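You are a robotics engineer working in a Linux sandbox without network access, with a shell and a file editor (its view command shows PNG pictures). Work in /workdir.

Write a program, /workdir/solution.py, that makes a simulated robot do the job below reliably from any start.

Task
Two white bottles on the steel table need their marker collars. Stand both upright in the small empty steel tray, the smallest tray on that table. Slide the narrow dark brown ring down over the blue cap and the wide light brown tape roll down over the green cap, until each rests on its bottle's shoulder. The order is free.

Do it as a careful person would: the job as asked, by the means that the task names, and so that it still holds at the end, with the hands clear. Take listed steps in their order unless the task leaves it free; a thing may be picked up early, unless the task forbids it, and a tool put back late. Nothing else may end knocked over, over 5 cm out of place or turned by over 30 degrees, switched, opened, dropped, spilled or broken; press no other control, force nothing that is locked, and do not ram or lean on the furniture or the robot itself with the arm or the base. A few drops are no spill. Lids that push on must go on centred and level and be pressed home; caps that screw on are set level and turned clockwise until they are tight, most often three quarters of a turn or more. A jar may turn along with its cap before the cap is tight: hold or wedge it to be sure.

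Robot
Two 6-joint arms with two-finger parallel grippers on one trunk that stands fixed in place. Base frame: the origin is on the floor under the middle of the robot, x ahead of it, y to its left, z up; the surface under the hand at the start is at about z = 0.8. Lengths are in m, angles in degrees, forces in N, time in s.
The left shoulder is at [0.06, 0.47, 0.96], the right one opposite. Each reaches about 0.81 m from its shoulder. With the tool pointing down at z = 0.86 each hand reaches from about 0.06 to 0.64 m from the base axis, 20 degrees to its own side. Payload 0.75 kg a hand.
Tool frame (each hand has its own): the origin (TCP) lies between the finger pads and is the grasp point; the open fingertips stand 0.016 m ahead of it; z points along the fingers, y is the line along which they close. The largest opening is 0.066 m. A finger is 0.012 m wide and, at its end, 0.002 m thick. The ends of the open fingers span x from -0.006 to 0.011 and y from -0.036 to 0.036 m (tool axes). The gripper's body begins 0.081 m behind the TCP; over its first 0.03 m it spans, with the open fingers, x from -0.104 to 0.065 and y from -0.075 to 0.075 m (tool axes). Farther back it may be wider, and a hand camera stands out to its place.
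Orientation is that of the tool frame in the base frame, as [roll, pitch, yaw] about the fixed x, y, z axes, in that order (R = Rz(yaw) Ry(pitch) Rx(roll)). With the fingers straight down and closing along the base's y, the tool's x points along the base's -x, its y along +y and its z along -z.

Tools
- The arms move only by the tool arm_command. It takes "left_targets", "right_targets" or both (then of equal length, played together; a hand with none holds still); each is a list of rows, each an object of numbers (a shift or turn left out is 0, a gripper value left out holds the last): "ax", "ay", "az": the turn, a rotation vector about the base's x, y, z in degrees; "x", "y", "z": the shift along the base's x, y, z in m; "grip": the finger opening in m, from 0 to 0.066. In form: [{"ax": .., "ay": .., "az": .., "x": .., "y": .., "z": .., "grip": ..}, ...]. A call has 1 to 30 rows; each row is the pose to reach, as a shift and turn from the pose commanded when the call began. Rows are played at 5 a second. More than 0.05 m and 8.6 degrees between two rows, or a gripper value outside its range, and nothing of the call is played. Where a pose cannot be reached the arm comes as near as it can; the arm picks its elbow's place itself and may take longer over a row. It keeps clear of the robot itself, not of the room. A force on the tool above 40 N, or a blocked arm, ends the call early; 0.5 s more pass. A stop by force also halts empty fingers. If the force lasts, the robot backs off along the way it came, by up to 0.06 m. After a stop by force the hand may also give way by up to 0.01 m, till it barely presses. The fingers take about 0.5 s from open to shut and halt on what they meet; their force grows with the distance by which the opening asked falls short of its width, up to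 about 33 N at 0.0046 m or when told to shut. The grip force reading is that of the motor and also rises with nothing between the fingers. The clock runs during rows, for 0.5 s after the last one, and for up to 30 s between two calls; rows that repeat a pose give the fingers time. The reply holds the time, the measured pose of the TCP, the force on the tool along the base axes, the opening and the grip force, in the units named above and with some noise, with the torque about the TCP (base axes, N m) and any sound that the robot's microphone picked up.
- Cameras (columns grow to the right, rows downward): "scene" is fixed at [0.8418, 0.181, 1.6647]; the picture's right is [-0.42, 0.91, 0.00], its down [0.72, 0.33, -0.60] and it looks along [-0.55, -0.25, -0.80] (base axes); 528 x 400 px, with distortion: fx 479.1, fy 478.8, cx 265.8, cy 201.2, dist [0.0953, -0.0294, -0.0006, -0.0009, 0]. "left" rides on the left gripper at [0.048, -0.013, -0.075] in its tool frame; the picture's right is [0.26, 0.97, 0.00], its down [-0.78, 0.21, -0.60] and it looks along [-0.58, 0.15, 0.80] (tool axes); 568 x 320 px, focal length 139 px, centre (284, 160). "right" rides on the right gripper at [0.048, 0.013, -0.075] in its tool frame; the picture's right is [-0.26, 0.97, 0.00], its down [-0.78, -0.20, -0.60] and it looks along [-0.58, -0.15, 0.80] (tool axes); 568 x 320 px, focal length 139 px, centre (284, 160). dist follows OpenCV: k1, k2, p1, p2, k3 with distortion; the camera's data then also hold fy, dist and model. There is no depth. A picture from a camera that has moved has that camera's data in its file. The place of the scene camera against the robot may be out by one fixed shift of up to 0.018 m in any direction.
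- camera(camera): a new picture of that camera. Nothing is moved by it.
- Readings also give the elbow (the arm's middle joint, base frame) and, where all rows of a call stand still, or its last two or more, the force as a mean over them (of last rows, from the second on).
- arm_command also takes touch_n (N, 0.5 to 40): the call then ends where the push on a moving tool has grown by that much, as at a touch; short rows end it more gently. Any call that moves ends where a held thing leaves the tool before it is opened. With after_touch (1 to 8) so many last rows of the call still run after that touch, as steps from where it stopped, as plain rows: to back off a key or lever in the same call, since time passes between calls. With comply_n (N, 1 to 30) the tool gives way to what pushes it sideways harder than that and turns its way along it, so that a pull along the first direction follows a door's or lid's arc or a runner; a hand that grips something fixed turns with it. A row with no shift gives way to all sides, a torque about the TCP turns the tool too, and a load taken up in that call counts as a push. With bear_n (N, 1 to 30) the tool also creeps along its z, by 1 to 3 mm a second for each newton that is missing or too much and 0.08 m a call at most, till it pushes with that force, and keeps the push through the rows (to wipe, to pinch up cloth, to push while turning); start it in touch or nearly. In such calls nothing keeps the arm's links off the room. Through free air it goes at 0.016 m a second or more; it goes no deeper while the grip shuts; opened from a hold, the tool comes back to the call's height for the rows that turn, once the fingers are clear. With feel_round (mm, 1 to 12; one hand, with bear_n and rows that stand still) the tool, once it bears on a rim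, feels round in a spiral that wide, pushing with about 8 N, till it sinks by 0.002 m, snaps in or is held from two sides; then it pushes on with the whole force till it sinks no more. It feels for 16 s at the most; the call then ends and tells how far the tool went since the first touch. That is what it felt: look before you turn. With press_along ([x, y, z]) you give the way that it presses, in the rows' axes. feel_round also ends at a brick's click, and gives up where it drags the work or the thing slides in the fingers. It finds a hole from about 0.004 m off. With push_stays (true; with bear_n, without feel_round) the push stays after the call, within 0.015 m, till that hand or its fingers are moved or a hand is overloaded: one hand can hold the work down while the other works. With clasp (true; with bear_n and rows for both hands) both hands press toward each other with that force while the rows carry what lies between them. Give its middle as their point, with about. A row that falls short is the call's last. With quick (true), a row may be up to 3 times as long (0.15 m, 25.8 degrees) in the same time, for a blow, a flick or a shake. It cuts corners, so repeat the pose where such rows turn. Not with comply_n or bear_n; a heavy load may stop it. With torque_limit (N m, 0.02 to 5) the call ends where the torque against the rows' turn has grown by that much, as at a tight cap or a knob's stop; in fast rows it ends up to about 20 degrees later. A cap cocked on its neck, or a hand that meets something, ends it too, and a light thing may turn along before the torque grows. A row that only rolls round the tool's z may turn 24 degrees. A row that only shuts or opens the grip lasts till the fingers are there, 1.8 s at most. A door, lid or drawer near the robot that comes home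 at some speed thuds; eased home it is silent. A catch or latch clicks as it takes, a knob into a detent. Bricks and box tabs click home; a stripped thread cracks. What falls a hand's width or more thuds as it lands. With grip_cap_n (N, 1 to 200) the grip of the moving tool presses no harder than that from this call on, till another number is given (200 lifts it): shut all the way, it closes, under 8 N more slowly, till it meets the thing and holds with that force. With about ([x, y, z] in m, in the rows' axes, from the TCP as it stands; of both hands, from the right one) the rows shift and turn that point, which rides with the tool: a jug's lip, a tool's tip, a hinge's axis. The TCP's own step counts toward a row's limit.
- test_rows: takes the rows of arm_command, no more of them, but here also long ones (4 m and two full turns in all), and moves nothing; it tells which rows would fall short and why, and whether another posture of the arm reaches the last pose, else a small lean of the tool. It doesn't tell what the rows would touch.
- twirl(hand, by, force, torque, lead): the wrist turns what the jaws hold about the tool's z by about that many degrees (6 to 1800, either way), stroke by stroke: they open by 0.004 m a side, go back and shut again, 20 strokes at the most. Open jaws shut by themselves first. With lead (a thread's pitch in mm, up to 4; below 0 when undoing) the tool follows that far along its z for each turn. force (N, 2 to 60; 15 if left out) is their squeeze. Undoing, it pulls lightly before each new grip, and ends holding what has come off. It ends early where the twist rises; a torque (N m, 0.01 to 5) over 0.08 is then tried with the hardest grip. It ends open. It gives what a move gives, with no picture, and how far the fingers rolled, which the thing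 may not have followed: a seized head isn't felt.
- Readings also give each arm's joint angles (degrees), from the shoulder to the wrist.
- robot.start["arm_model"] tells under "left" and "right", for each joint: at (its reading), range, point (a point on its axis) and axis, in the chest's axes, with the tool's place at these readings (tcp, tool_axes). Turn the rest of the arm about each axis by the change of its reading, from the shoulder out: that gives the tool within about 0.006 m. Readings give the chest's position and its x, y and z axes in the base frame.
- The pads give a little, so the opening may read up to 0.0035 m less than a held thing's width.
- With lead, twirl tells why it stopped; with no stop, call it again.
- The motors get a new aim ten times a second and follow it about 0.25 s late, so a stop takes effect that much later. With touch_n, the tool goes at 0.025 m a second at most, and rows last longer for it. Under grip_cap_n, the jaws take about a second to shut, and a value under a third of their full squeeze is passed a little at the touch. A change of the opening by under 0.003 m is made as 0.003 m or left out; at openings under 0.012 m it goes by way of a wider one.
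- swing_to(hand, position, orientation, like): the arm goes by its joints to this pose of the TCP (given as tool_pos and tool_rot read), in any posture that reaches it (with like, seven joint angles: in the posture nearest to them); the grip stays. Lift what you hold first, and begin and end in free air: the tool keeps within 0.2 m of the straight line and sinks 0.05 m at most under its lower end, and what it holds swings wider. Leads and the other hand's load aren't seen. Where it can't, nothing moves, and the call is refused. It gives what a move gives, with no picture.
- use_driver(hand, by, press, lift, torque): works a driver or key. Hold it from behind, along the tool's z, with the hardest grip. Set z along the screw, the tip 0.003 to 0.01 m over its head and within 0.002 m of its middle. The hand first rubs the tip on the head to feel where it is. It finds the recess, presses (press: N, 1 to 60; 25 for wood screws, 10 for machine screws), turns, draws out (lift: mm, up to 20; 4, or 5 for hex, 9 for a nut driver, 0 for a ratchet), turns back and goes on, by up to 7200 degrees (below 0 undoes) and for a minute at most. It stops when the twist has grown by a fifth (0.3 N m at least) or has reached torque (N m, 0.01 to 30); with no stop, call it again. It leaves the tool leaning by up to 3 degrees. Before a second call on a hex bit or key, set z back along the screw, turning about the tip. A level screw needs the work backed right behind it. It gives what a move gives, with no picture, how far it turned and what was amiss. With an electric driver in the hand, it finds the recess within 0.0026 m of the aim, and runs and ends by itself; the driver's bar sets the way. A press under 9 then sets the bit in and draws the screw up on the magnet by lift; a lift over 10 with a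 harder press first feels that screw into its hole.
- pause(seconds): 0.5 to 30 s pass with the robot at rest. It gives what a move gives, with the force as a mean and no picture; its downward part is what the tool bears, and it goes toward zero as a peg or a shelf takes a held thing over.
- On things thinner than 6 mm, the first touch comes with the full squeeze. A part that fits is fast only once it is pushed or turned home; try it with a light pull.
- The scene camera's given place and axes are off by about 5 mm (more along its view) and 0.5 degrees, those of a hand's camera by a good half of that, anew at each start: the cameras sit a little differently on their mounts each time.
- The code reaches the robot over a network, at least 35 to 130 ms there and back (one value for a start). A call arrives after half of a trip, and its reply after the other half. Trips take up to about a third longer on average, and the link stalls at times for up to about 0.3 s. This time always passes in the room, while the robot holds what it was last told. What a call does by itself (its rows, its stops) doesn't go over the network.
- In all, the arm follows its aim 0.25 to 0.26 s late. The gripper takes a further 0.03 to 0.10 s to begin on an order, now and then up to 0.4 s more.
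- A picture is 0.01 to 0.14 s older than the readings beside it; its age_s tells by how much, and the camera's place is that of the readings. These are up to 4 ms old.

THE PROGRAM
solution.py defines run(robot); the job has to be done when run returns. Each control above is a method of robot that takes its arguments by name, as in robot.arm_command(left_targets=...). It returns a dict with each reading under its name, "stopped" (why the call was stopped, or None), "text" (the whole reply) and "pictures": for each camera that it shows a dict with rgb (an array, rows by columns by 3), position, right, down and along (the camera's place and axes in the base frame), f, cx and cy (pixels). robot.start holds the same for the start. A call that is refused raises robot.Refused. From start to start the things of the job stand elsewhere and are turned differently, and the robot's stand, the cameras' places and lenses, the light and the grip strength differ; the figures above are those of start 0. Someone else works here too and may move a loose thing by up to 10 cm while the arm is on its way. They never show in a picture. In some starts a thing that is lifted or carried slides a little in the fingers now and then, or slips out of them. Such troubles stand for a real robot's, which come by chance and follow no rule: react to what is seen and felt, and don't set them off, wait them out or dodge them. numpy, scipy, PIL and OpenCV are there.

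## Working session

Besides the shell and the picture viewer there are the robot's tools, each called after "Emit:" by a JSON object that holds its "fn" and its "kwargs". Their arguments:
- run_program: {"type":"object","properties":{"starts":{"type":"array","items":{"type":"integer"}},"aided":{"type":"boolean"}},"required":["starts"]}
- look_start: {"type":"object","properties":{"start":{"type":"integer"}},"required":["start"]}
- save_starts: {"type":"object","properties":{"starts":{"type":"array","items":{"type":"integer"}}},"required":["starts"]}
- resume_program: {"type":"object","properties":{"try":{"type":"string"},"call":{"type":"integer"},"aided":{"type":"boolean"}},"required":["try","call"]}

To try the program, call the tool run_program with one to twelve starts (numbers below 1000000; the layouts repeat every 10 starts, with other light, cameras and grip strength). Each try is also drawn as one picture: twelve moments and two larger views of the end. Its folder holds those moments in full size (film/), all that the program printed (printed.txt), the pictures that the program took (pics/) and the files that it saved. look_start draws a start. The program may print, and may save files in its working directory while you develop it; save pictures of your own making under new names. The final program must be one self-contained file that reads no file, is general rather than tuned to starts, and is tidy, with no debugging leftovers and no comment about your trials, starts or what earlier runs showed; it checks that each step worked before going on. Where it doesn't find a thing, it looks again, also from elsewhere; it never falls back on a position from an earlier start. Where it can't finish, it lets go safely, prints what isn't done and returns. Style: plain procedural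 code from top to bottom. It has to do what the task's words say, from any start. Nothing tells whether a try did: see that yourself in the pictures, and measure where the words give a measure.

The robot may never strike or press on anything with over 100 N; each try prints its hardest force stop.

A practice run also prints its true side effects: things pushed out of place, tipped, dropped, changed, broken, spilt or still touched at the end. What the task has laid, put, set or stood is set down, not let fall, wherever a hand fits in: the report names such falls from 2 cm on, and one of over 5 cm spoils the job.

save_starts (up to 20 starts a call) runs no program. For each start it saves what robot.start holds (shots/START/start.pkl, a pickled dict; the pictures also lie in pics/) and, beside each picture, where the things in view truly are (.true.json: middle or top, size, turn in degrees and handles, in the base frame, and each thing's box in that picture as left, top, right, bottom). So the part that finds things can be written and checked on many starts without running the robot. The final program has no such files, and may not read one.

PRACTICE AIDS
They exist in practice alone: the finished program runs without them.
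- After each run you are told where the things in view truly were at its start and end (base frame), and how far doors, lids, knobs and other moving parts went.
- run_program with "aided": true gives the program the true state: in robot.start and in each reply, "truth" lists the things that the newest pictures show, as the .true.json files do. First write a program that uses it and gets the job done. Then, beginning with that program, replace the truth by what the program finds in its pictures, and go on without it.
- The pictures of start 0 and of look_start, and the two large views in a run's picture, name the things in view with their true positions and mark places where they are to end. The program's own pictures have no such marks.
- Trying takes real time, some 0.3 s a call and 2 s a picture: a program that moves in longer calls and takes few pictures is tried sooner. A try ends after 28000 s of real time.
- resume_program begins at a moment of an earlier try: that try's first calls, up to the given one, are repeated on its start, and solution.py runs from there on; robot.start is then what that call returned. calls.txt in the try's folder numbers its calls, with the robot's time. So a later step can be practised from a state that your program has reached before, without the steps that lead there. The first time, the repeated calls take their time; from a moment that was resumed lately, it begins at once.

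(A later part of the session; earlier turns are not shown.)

```bash
cd /workdir && cat src/f_job.py
```

```text
# ---------------------------------------------------------------- handling

def held_top(state, hand):
    tcp, frame = true_pose(state, hand)
    return tcp + frame @ state[hand]["offset"]


def look_at_held(state, hand):
    """Measure how the held thing lies in the fingers; the view, with that thing marked as hiding."""
    arm, view = state[hand], look(state, hand)
    thing = THINGS[arm["holds"]]
    tcp, frame = true_pose(state, hand)
    from_tool = dict(view, position=(view["position"] - tcp) @ frame, axes=view["axes"] @ frame)
    offset, axis, share = fit_held(from_tool, arm["holds"], arm["offset"], arm["axis"])
    print("  held", arm["holds"], "slid", np.round((offset - arm["offset"]) * 1000), "%.0f" % angle_between(axis, arm["axis"]), tcp + frame @ offset, "tilt %.0f %.2f" % (angle_between(frame @ axis, UP), share))  # DEV
    if share > 0.3:
        arm.update(offset=offset, axis=axis)
    hide(view, cylinder(held_top(state, hand), frame @ arm["axis"], thing["body"], thing["height"]))
    return view


def bring(state, hand, top, frame, step):
    """Move the top of the held thing to a place."""
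    move(state, hand, top - frame @ state[hand]["offset"], frame, step)


def close_in(state, grasp):
    """Bring the open fingers round a thing in steps, each checked by the hand's camera."""
    name, hand = grasp["name"], grasp["hand"]
    top, axis = grasp["pose"]
    if not upright(state, name):
        set_place(state, name, top, 0.01, axis)
    frame = raising(grasp, grasp["frame"], top, axis)[0][1]
    offset, out, width = grasp_offset(grasp, frame, axis), way_in(frame, axis), approach_opening(name, top)
    hover = top - offset + 0.08 * out
    if hover[2] < TRAVEL_Z - 0.015:
        move(state, hand, at_height(hover, TRAVEL_Z), frame, 0.04)
    for height, step, within, tolerance in ((0.08, 0.03, 0.05, 0.025), (0.035, 0.015, 0.025, 0.007), (0.0, 0.012, 0.015, 0.004)):
        for _ in range(3):
            move(state, hand, place_of(state, name) - offset + height * out, frame, step, width)
            if not (spot if upright(state, name) else follow)(state, look(state, hand), name, within):
                raise RuntimeError("it is no longer where it was")
            miss = np.linalg.norm(place_of(state, name) - offset + height * out - true_pose(state, hand)[0])
            if miss < tolerance:
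                break
        if miss > 2 * tolerance:
            raise RuntimeError("the fingers could not be lined up with it")


def pick_up(state, grasp):
    """Grip a thing, raise it upright if it has fallen, and lift it."""
    name, hand = grasp["name"], grasp["hand"]
    close_in(state, grasp)
    swivels = name not in COLLARS and not upright(state, name)
    set_grip(state, hand, 0.0, SWIVEL_GRIP if swivels else FULL_GRIP)
    if not grips(state, hand, name):
        set_grip(state, hand, approach_opening(name, place_of(state, name)))
        raise RuntimeError("the fingers missed it")
    frame = grasp["frame"]
    state[hand].update(holds=name, offset=grasp_offset(grasp, frame, UP) @ frame, axis=UP @ frame)
    if swivels:
        for pose in raising(grasp, frame, place_of(state, name), grasp["pose"][1])[1:]:
            move(state, hand, *pose, 0.01)
            look(state, hand)  # DEV
        set_grip(state, hand, 0.0)
    elif upright(state, name):
        frame = true_pose(state, hand)[1]
    bring(state, hand, at_height(held_top(state, hand), carry_height(name)), frame, 0.018)
    look_at_held(state, hand)


def carry(state, grasp, goal, beside=False):
    """Carry the held thing to above a goal, or beside that, as level as the arm allows; the tool's axes there."""
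    name, hand = grasp["name"], grasp["hand"]
    arm, above = state[hand], at_height(goal, carry_height(name))
    planned = best_pose_above(state, grasp, goal)[1]
    if planned is None:
        raise RuntimeError("its place is out of reach")
    options = []
    for swing, part in product((0, -15, 15, -30, 30), np.linspace(0, 0.9, 7)):
        frame = turn(swing * UP) @ turn_onto(planned[1] @ arm["axis"], UP, part) @ planned[1]
        stop = above + beside * beside_cap(name, grasp["side"], frame)
        cost = max(strain(state, hand, top - frame @ arm["offset"], frame, name) for top in (goal, above, stop))
        options.append((cost + (swing / 15) ** 2 + (angle_between(frame @ arm["axis"], UP) / 2) ** 2, stop, frame))
    _, stop, frame = min(options, key=lambda option: option[0])
    if name not in COLLARS:
        for place in way_round(state, hand, frame, at_height(held_top(state, hand), above[2]), above):
            bring(state, hand, place, frame, 0.012)
    bring(state, hand, stop, frame, 0.02 if name in COLLARS else 0.012)
    return frame


def let_go(state, hand, height):
    """Open the fingers just clear of the thing, draw them out and see that it stays."""
    name, state[hand]["holds"] = state[hand]["holds"], None
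    set_place(state, name, at_height(held_top(state, hand), height), 0.01)
    tcp, frame = true_pose(state, hand)
    set_grip(state, hand, wall(name) + 0.009 if name in COLLARS else OPEN)
    move(state, hand, tcp + 0.06 * way_out(frame), frame, 0.012)
    if not spot(state, look(state, hand), name, 0.03):
        raise RuntimeError("it did not stay as it was put")


def stand_down(state, grasp, place=None):
    """Stand the held thing at a place on the table or else at its place in the tray."""
    name, hand = grasp["name"], grasp["hand"]
    for tilt_limit in (6, 10, 18, 18):
        frame = carry(state, grasp, goal_of(state, name) if place is None else place)
        look_at_held(state, hand)
        spot_tray(state, look(state, "scene"))
        goal = goal_of(state, name) if place is None else place
        tilt = angle_between(frame @ state[hand]["axis"], UP)
        if np.linalg.norm(flat(goal - held_top(state, hand))) < 0.015 and tilt < tilt_limit:
            break
    else:
        raise RuntimeError("it could not be brought over its place")
    bring(state, hand, goal + 0.012 * UP, frame, 0.01)
    bring(state, hand, goal - 0.005 * UP, frame, 0.006)
    look_at_held(state, hand)
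    if held_top(state, hand)[2] > goal[2] + 0.015:
        raise RuntimeError("it came to rest on something")
    let_go(state, hand, goal[2])


def slide_on(state, grasp):
    """Hold the ring beside its cap, measure both, and lower it over the cap onto the shoulder."""
    name, hand = grasp["name"], grasp["hand"]
    for _ in range(4):
        frame = carry(state, grasp, goal_of(state, name), True)
        expected = goal_of(state, name)
        if not spot(state, look_at_held(state, hand), COLLARS[name], 0.05):
            spot(state, look(state, "scene"), COLLARS[name], 0.12)
            continue
        goal = goal_of(state, name)
        if np.linalg.norm(goal - expected) > 0.015 or angle_between(frame @ state[hand]["axis"], UP) > 9:
            continue
        bring(state, hand, at_height(goal, carry_height(name)), frame, 0.015)
        bring(state, hand, goal + (RING_HEIGHT + 0.012) * UP, frame, 0.01)
        for height in (0.025, -0.004):
            bring(state, hand, goal + height * UP, frame, 0.008)
            look_at_held(state, hand)
            if held_top(state, hand)[2] > goal[2] + max(height, 0) + 0.01:
                break
        else:
            let_go(state, hand, goal[2])
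            return
        bring(state, hand, at_height(goal, carry_height(name)), frame, 0.012)
    raise RuntimeError("it could not be lined up with the cap")


def give_way(state, grasp):
    """Set down what the hand still holds, at a free place or else right below, and park the hand."""
    name, hand = grasp["name"], grasp["hand"]
    for attempt in range(5):
        try:
            if state[hand]["holds"]:
                top, frame = held_top(state, hand), true_pose(state, hand)[1]
                places = free_places(state, name, top)[:30:3]
                if places and attempt < 2:
                    bring(state, hand, at_height(top, carry_height(name)), frame, 0.012)
                    stand_down(state, grasp, min(places, key=lambda place: best_pose_above(state, grasp, place)[0]))
                else:
                    with suppress(RuntimeError):
                        bring(state, hand, at_height(top, standing_height(state, name, top)), frame, 0.006)
                    if state[hand]["holds"]:
                        let_go(state, hand, standing_height(state, name, top))
            park(state, hand)
            return
        except (RuntimeError, state["robot"].Refused) as trouble:
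            print("TROUBLE give way", trouble)  # DEV
            print(f"While clearing the {hand} hand: {trouble}.")
    raise RuntimeError(f"the {hand} hand cannot be parked")


def handle(state, name):
    """One go at bringing a thing to its goal, or to a stopover on the way there."""
    grasp = None
    try:
        grasp = choose_grasp(state, name)
        print("PLAN", name, grasp["hand"], grasp["side"], grasp["lean"], "%.1f" % grasp["cost"], grasp["stopover"])  # DEV
        pick_up(state, grasp)
        if grasp["stopover"] is None and name in COLLARS:
            slide_on(state, grasp)
        else:
            stand_down(state, grasp, grasp["stopover"])
        if grasp["stopover"] is None:
            state["done"].add(name)
    except (RuntimeError, state["robot"].Refused) as trouble:
        print("TROUBLE", name, trouble)  # DEV
        print(f"The {THINGS[name]['title']}: {trouble}.")
        state["failures"][name] += 1
        state["doubted"].add(name)
    if grasp:
        give_way(state, grasp)


def work(state):
    """Look at the table and handle the next thing, till nothing more can be done."""
    for hand in HANDS:
        park(state, hand)
        look(state, hand)
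    for rounds_left in range(MAX_ROUNDS, -1, -1):
        found = survey(state)
        ready = [name for name in ("green", "blue", "wide", "narrow")
                 if name in found - state["done"] and state["failures"][name] < MAX_FAILURES
                 and (COLLARS[name] in state["done"] if name in COLLARS else "tray" in found)]
        print("ROUND", sorted(found), ready)  # DEV
        if not ready or not rounds_left:
            return
        if state["table_from"] is None:
            state["table_from"] = min(place_of(state, name)[0] for name in found)
        handle(state, min(ready, key=lambda name: state["failures"][name] // 3))


def run(robot):
    state = dict(robot=robot, reading=robot.start, axes={}, tray_yaw=0.0, table_from=None, done=set(), doubted=set(),
                 failures=dict.fromkeys(THINGS, 0), mean=np.zeros(33),
                 cov=np.diag(np.r_[JOINT_ERRORS, JOINT_ERRORS, SCENE_ERRORS, np.ones(15)] ** 2))
    for hand in HANDS:
        state[hand] = dict(play=np.zeros(4), load=0.0, holds=None, mount=None)
    try:
        work(state)
    except (RuntimeError, robot.Refused) as trouble:
        print(f"Giving up: {trouble}.")
    undone = [THINGS[name]["title"] for name in THINGS if name not in state["done"]]
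    print("Not done: " + ", ".join(undone) + "." if undone else "Both bottles stand in the tray with their collars on.")
```

```bash
cd /workdir && cat src/b_vision.py
```

```text
# ---------------------------------------------------------------- geometry

def unit(v):
    return v / np.maximum(np.linalg.norm(v, axis=-1, keepdims=True), 1e-9)


def turn(rotvec_degrees):
    return Rotation.from_rotvec(rotvec_degrees, degrees=True).as_matrix()


def ramp(value, low, high):
    return np.clip((value - low) / (high - low), 0.0, 1.0)


def angle_between(a, b):
    return np.degrees(np.arccos(np.clip(unit(a) @ unit(b), -1.0, 1.0)))


def turn_onto(a, b, part=1.0):
    """The shortest turn from one direction onto another, or a part of that turn."""
    return turn(part * angle_between(a, b) * unit(np.cross(a, b)))


def flat(v):
    return v * [1.0, 1.0, 0.0]


def at_height(point, z):
    return np.array([point[0], point[1], z])


def cylinder(top, axis, radius, height):
    """Points round both ends of a cylinder."""
    rim = top + radius * turn_onto(UP, axis) @ turn(np.arange(0, 360, 15)[:, None] * UP) @ [1.0, 0.0, 0.0]
    return np.vstack([rim, rim - height * axis])


# ---------------------------------------------------------------- pictures

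def make_view(picture):
    """A picture's camera data with its white-balanced colours and a 0..1 map of each colour."""
    rgb = cv2.GaussianBlur(np.asarray(picture["rgb"], np.float32), (0, 0), 0.7)
    high, low = rgb.max(axis=2), rgb.min(axis=2)
    grey = (low > 60) & (high < 245) & (high - low < 0.3 * high) & (rgb[..., 0] < 1.18 * rgb[..., 2])
    if grey.sum() > 500:
        cast = np.median(rgb[grey] / rgb[grey].mean(axis=1, keepdims=True), axis=0)
        rgb = rgb / cast * np.float32([0.98, 0.99, 1.03])
    r, g, b = rgb[..., 0], rgb[..., 1], rgb[..., 2]
    light = rgb.mean(axis=2)
    tint = (rgb.max(axis=2) - rgb.min(axis=2)) / (light + 15)
    return dict(
        position=np.array(picture["position"], float),
        axes=unit(np.array([picture["right"], picture["down"], picture["along"]], float)),
        focal=np.array([picture["f"], picture.get("fy", picture["f"])]),
        centre=np.array([picture["cx"], picture["cy"]]) - 0.5,
        dist=picture.get("dist"), rgb=rgb, light=light, clear=np.ones_like(light),
        blue=ramp((b - r) / (b + r + 12), 0.17, 0.3) * ramp((b - g) / (b + g + 12), 0.03, 0.1),
        green=ramp((g - np.maximum(r, b)) / (g + 12), 0.08, 0.2),
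        brown=ramp((r - b) / (r + b + 12), 0.1, 0.28) * ramp((r - g) / (r + g + 12), 0.03, 0.08),
        warm=ramp((r - b) / (r + b + 12), -0.02, 0.1),
        black=ramp(light, 75, 45) * ramp(tint, 0.45, 0.25))


def project(view, points):
    """Pixels of points; those behind or far beside the camera land outside the picture."""
    local = (points - view["position"]) @ view["axes"].T
    xy = np.clip(local[..., :2] / np.maximum(local[..., 2:], 1e-4), -8, 8)
    if view["dist"] is not None:
        k1, k2, p1, p2, k3 = view["dist"]
        x, y = xy[..., 0], xy[..., 1]
        rr = np.minimum(x * x + y * y, 1.5)
        gain = 1 + rr * (k1 + rr * (k2 + rr * k3))
        xy = np.stack([x * gain + 2 * p1 * x * y + p2 * (rr + 2 * x * x),
                       y * gain + 2 * p2 * x * y + p1 * (rr + 2 * y * y)], axis=-1)
    return xy * view["focal"] + view["centre"]


def sample(image, pixels):
    """Image values at a table of pixels; zero outside the picture."""
    pixels = np.asarray(pixels, np.float32)
    parts = [cv2.remap(image, pixels[i:i + 30000], None, cv2.INTER_LINEAR) for i in range(0, len(pixels), 30000)]
    return np.concatenate(parts)


def outline(view, name, tops, axes, grow=0.0, count=24):
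    """For each of several poses of a thing, points round the silhouette of its coloured part."""
    thing, axes = THINGS[name], axes[..., None, :]
    sight = tops[:, None] - view["position"]
    side = unit(np.cross(sight + 1e-6, axes))
    angles = (np.arange(count) + 0.5)[:, None] * 2 * np.pi / count
    radial = np.cos(angles) * np.cross(axes, side) + np.sin(angles) * side
    behind = np.sum(radial * sight, axis=-1, keepdims=True) + thing["radius"] > 0
    on_top = behind == (np.sum(sight * axes, axis=-1, keepdims=True) < 0)
    rise = np.where(on_top, grow / 2, -thing["depth"] - grow / 2)
    return tops[:, None] + (thing["radius"] + grow) * radial + rise * axes, radial, on_top


def match(view, name, tops, axes=UP):
    """How well (up to 1) the colours fit a thing in each of these poses."""
    thing = THINGS[name]
    colour = view[thing["colour"]]
    pixel = np.median(np.linalg.norm(tops - view["position"], axis=1)) / view["focal"][0]
    margin = 0.002 + 1.3 * pixel
    inner, radial, _ = outline(view, name, tops, axes, -min(margin, 0.004))
    outer = outline(view, name, tops, axes, margin + 0.003)[0]
    face = tops[:, None] + (thing["radius"] + thing["bore"]) / 2 * radial
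    inner, outer = project(view, np.hstack([inner, face])), project(view, outer)
    seen_in = sample(view["clear"], inner)
    seen_out = sample(view["clear"], outer)
    size = 2 * min(int(0.003 / pixel + 0.4), 4) + 1
    filled = sample(cv2.dilate(colour, np.ones((size, size), np.uint8)), inner)
    filled = (filled * seen_in).sum(axis=1) / (seen_in.sum(axis=1) + 1)
    spilt = (sample(colour, outer) * seen_out).sum(axis=1) / (seen_out.sum(axis=1) + 0.1)
    return (filled - spilt) * ramp(seen_in.mean(axis=1), 0.15, 0.7)


def search(view, name, top_z, near=None, within=0.0):
    """The best place of an upright thing with its top at this height, and its match."""
    xs, ys = np.meshgrid(np.arange(0.16, 0.85, 0.005), np.arange(-0.8, 0.8, 0.005))
    tops = np.stack([xs.ravel(), ys.ravel(), np.full(xs.size, top_z)], axis=1)
    if near is not None:
        tops = tops[np.linalg.norm(tops[:, :2] - near[:2], axis=1) < within]
    thing = THINGS[name]
    probes = (thing["radius"] + thing["bore"]) / 2 * np.array([[1, 0, 0], [0, 1, 0], [-1, 0, 0], [0, -1, 0]])
    if len(tops):
        tops = tops[sample(view[thing["colour"]], project(view, tops[:, None] + probes)).sum(axis=1) > 0.8]
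    if not len(tops):
        return None, 0.0
    scores = match(view, name, tops)
    return tops[scores.argmax()], scores.max()


def flanks(view, tops, axes, radius, depths):
    """For each of several poses of a cylinder, the edges along both its flanks."""
    side = np.cross(tops - view["position"] + 1e-6, axes)
    sine = np.minimum(radius / np.linalg.norm(side, axis=1, keepdims=True), 1.0)
    side, toward = unit(side) * np.sqrt(1 - sine ** 2), np.cross(unit(side), axes) * sine
    outward = np.stack([toward + side, toward - side], axis=1).repeat(len(depths), axis=1)
    along = np.broadcast_to(axes[:, None], outward.shape)
    return tops[:, None] + radius * outward - np.tile(depths, 2)[:, None] * along, along, outward


def thing_edges(view, name, tops, axes, plain=False, count=64):
    """Points on a thing's visible edges, with their directions and outward sides; plain edges part no colours."""
    thing, front = THINGS[name], slice(count // 3, 2 * count // 3)
    points, radial, on_top = outline(view, name, tops, axes, count=count)
    round_it = np.cross(axes[:, None], radial)
    edges = [(points, round_it, radial + np.where(on_top, 1.0, -1.0) * axes[:, None]),
             flanks(view, tops, axes, thing["radius"], np.linspace(0.15, 0.85, 6) * thing["depth"])]
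    if thing["bore"]:
        edges.append((tops[:, None] + thing["bore"] * radial, round_it, -radial))
    elif plain:
        edges.append(flanks(view, tops, axes, thing["body"], np.linspace(BOTTLE_SHOULDER, thing["height"] - 0.012, 16)))
    if plain:
        rim = (tops[:, None] + thing["radius"] * radial, round_it, radial - axes[:, None])
        edges.append([part[:, front] for part in rim])
    return [np.hstack(part) for part in zip(*edges)]


def body_edges(view, name, tops, axes):
    """For each of several poses of a bottle, points along its flanks, shoulder and foot, with their directions."""
    radius, height = THINGS[name]["body"], THINGS[name]["height"]
    edges = [flanks(view, tops, axes, radius, np.linspace(BOTTLE_SHOULDER, height - 0.012, 10))[:2]]
    axes = axes[:, None]
    dome, foot = tops[:, None] - BOTTLE_SHOULDER * axes, tops[:, None] - (height - 0.002) * axes
    side = unit(np.cross(dome - view["position"] + 1e-6, axes))
    near = np.cross(side, axes) * np.sign(np.sum((view["position"] - foot) * axes, axis=2, keepdims=True))
    for middle, bulge, angles in ((dome, unit(np.cross(side, dome - view["position"])), np.r_[8:50:8, 132:175:8]),
                                  (foot, near, np.r_[15:170:15])):
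        cos, sin = np.cos(np.radians(angles))[:, None], np.sin(np.radians(angles))[:, None]
        edges.append((middle + radius * (cos * side + sin * bulge), cos * bulge - sin * side))
    return [np.hstack(part) for part in zip(*edges)]


def edge_map(view, blur):
    """The strength of the picture's edges, by the cosine and sine of twice their direction."""
    gy, gx = np.gradient(np.log(view["rgb"] + 30), axis=(0, 1))
    energy = np.sum(gx * gx + gy * gy, axis=2, keepdims=True)
    lines = np.dstack([np.sum(gy * gy - gx * gx, axis=2), np.sum(-2 * gx * gy, axis=2)]) / (energy + 0.001)
    return cv2.GaussianBlur(lines * view["clear"][..., None], (0, 0), blur) * (0.5 + blur / 3)


def edge_match(view, lines, name, tops, axes):
    """How well the edges fit a thing in each of these poses: up to 1, and as much again for a bottle's body."""
    parts = [thing_edges(view, name, tops, axes, name in COLLARS, 32)[:2]]
    if name not in COLLARS:
        parts.append(body_edges(view, name, tops, axes))
    score = 0.0
    for points, along in parts:
        pixels = project(view, points)
        dx, dy = unit(project(view, points + 1e-4 * along) - pixels).transpose(2, 0, 1)
        cos2, sin2 = sample(lines, pixels).transpose(2, 0, 1)
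        score += np.mean(cos2 * (dx * dx - dy * dy) + sin2 * 2 * dx * dy, axis=1)
    return score


def settle(view, name, tops, axes, step):
    """Shift each of these poses of a thing sideways to where it fits the view best: the tops and their match."""
    around = np.array([(x, y, 0.0) for x in (0, -1, 1) for y in (0, -1, 1)])[:, None]
    for scale, blur in ((1.0, 3.0), (0.45, 2.0), (0.2, 1.3)):
        lines, tried = edge_map(view, blur), tops + scale * step * around
        scores = np.array([match(view, name, shifted, axes) + edge_match(view, lines, name, shifted, axes)
                           for shifted in tried])
        tops = tried[scores.argmax(axis=0), np.arange(len(tops))]
    return tops, scores.max(axis=0)


def find_edges(view, colour, edges, reach, plain=False):
    """Pixel normals of model edges, the distances to the real edges along them, and the trust in each."""
    points, along, outward = edges
    pixels = project(view, points)
    normals = unit((project(view, points + 1e-4 * along) - pixels)[:, ::-1] * [1, -1])
    normals *= np.sign(np.sum(normals * (project(view, points + 1e-4 * outward) - pixels), axis=1))[:, None]
    steps = np.arange(-reach - 3, reach + 3.1, 0.5)
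    lines = pixels[:, None] + steps[:, None] * normals[:, None]
    rgb, inside, clear = (sample(view[key], lines) for key in ("rgb", colour, "clear"))
    level = rgb @ np.float32(CONTRAST[colour])
    before, after = slice(0, -8), slice(8, None)
    slope = np.linalg.norm(rgb[:, 5:-3] - rgb[:, 3:-5], axis=2)
    drop = (level[:, before] - level[:, after]) / (np.abs(level[:, before]) + 10)
    gate = ramp(inside[:, before], 0.15, 0.6) * ramp(drop, 0.1, 0.4)
    if colour in COLLARS.values():
        gate *= 1 - 0.8 * sample(view[colour], lines[:, after] + normals[:, None])
    gate = np.maximum(gate, 0.7 * plain) * (clear[:, before] * clear[:, after] > 0.99)
    steps = steps[4:-4]
    peak = (slope >= np.roll(slope, 1, axis=1)) & (slope > np.roll(slope, -1, axis=1)) & (np.abs(steps) <= reach)
    merit = peak * gate * slope / (slope + 10)
    best = np.clip((merit * (1 - 0.4 * (steps / reach) ** 2)).argmax(axis=1), 1, len(steps) - 2)
    rows = np.arange(len(points))
    left, mid, right = (slope[rows, best + k] for k in (-1, 0, 1))
    offsets = steps[best] + np.clip(0.25 * (right - left) / np.maximum(2 * mid - left - right, 1e-3), -0.5, 0.5)
    return normals, offsets, ramp(merit[rows, best], 0.12, 0.45), clear[:, clear.shape[1] // 2] > 0.99


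def fit_edges(view, colour, edges_at, place, axis, play, tilt_play, reaches, plain=False):
    """Shift and tilt a model onto the picture's edges: its place, axis and share of edges found."""
    start, tilted = place, np.zeros(3)
    prior = np.diag(1 / np.r_[np.broadcast_to(play, 3), np.full(3, np.radians(tilt_play))] ** 2)
    for reach in reaches:
        edges = edges_at(place, axis)
        normals, offsets, trust, visible = find_edges(view, colour, edges, reach, plain)
        points = edges[0]
        motions = [np.tile(e, (len(points), 1)) for e in np.eye(3)] + [np.cross(e, points - place) for e in np.eye(3)]
        pixels = project(view, points)
        slopes = np.stack([np.sum(normals * (project(view, points + 1e-5 * m) - pixels), axis=1) / 1e-5
                           for m in motions], axis=1)
        step = np.zeros(6)
        for spread in np.linspace(reach, max(0.5, reach / 5), 5):
            weights = trust / (1 + ((offsets - slopes @ step) / spread) ** 2) ** 2 / max(1.0, reach / 3) ** 2
            step = np.linalg.solve((slopes.T * weights) @ slopes + prior,
                                   (slopes.T * weights) @ offsets - prior @ np.r_[place - start, tilted])
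        place, tilted, axis = place + step[:3], tilted + step[3:], turn(np.degrees(step[3:])) @ axis
    agreeing = (trust > 0.3) & (np.abs(offsets - slopes @ step) < 1.2)
    return place, axis, agreeing.sum() / max(visible.sum(), 0.5 * len(points))


def fit_thing(view, name, top, axis=UP, play=0.02, tilt_play=0.5, reaches=(8, 6, 4, 3, 2), plain=False):
    return fit_edges(view, THINGS[name]["colour"],
                     lambda p, a: [part[0] for part in thing_edges(view, name, p[None], a[None], plain)],
                     top, axis, play, tilt_play, reaches, plain)


def fit_held(view, name, top, axis):
    """Fit a thing that may have slid between the fingers, all in tool axes: top, axis and share of edges found."""
    view = dict(view, brown=view["warm"])
    fits = []
    for x, tilt, z in ((0, 0, 0), (5, 0, 0), (-5, 0, 0), (0, 0, 6), (0, 0, -6), (0, 10, 0), (0, -10, 0)):
        rough = fit_thing(view, name, top + [x / 1000, 0, z / 1000], turn([0, tilt, 0]) @ axis,
                          [0.008, 0.002, 0.008], 8, (24, 20, 16, 12, 10, 8, 6, 4, 3))
        fits.append(fit_thing(view, name, rough[0], rough[1], [0.002, 0.001, 0.002], 2, (6, 4, 3, 2), True))
    return max(fits, key=lambda fit: fit[2] - 10 * np.linalg.norm(fit[0] - top) - angle_between(fit[1], axis) / 200)


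def finger_edges(tcp, frame, opening):
    edges = []
    for mirror in np.array([[1, -1, 1], [1, 1, 1]]):
        for tip, root, outward in FINGER_EDGES:
            line = tcp + ((np.linspace(tip, root, 16) + [0, opening / 2, 0]) * mirror) @ frame.T
            edges.append((line, np.tile(unit(line[1] - line[0]), (16, 1)), np.tile(frame @ (mirror * outward), (16, 1))))
    return [np.vstack(part) for part in zip(*edges)]


def hide(view, points, margin=2):
    """Mark what lies behind the hull of these points as not seen."""
    hull = cv2.convexHull(np.round(project(view, points)).astype(np.int32))
    cv2.fillConvexPoly(view["clear"], hull, 0.0)
    cv2.polylines(view["clear"], [hull], True, 0.0, 2 * margin)


def hide_fingers(view, tcp, frame, opening):
    for mirror in np.array([[1, -1, 1], [1, 1, 1]]):
        for part in FINGER_PARTS:
            hide(view, tcp + ((np.array(part) + [0, opening / 2, 0]) * mirror) @ frame.T)


def tray_rim(yaw):
    """Points round the tray's rim, from its middle, and the direction of the rim's normal at each."""
    points, normals = [], []
    for k in range(4):
        out, along = TRAY_HALF[k % 2], TRAY_HALF[1 - k % 2] - TRAY_CORNER
        bend = np.radians(np.arange(5, 90, 10))
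        side = [(out, t) for t in np.arange(-along, along, 0.008)]
        corner = np.column_stack([out - TRAY_CORNER * (1 - np.cos(bend)), along + TRAY_CORNER * np.sin(bend)])
        points.append(np.vstack([side, corner]) @ turn([0, 0, yaw + 90 * k])[:2, :2].T)
        normals.append(np.r_[np.zeros(len(side)), bend] + np.radians(yaw + 90 * k))
    return np.vstack(points), np.concatenate(normals)


def search_tray(view, middle, span, yaws):
    """The best fit of the small tray's rim to the picture's fine lines: middle, yaw and match."""
    cell, border = 0.003, 70
    half = np.ceil(np.array(span) / cell).astype(int) + border
    cells = np.dstack(np.meshgrid(np.arange(0, 2 * half[0] + 1, 0.5), np.arange(0, 2 * half[1] + 1, 0.5)))
    plane = np.dstack([middle + (cells - half) * cell, np.full(cells.shape[:2], TABLE_Z + TRAY_RIM)])
    pixels = project(view, plane)
    shade = np.log(sample(view["light"], pixels) + 30)
    shade = cv2.GaussianBlur(shade, (0, 0), 0.7) - cv2.GaussianBlur(shade, (0, 0), 2.5)
    plain = view["clear"] * (1 - np.maximum.reduce([view["brown"], view["blue"], view["green"]]))
    seen = cv2.erode(sample(plain, pixels), np.ones((9, 9), np.uint8))
    gy, gx = np.gradient(shade)
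    cos2, sin2, energy = (cv2.GaussianBlur(m, (0, 0), 2) for m in (gx * gx - gy * gy, 2 * gx * gy, gx * gx + gy * gy))
    if seen.max() < 0.5:
        return None, 0.0, 0.0
    grain = 3 * np.median(energy[seen > 0.5]) + 4e-6
    scale = seen / (0.7 * energy + 0.4 * cv2.GaussianBlur(energy, (0, 0), 6) + grain)
    cos2, sin2 = (cos2 * scale)[::2, ::2].copy(), (sin2 * scale)[::2, ::2].copy()
    best = (None, 0.0, 0.0)
    for yaw in yaws:
        points, normals = tray_rim(yaw)
        columns, rows = (np.round(points / cell).astype(int) + border).T
        score = 0
        for lines, expected in ((cos2, np.cos(2 * normals)), (sin2, np.sin(2 * normals))):
            pattern = np.zeros((2 * border + 1, 2 * border + 1), np.float32)
            np.add.at(pattern, (rows, columns), expected / len(points))
            score = score + cv2.matchTemplate(lines, pattern, cv2.TM_CCORR)
        j, i = np.unravel_index(score.argmax(), score.shape)
        if score[j, i] > best[2]:
            best = (plane[2 * (j + border), 2 * (i + border), :2], float(yaw), float(score[j, i]))
    return best
```

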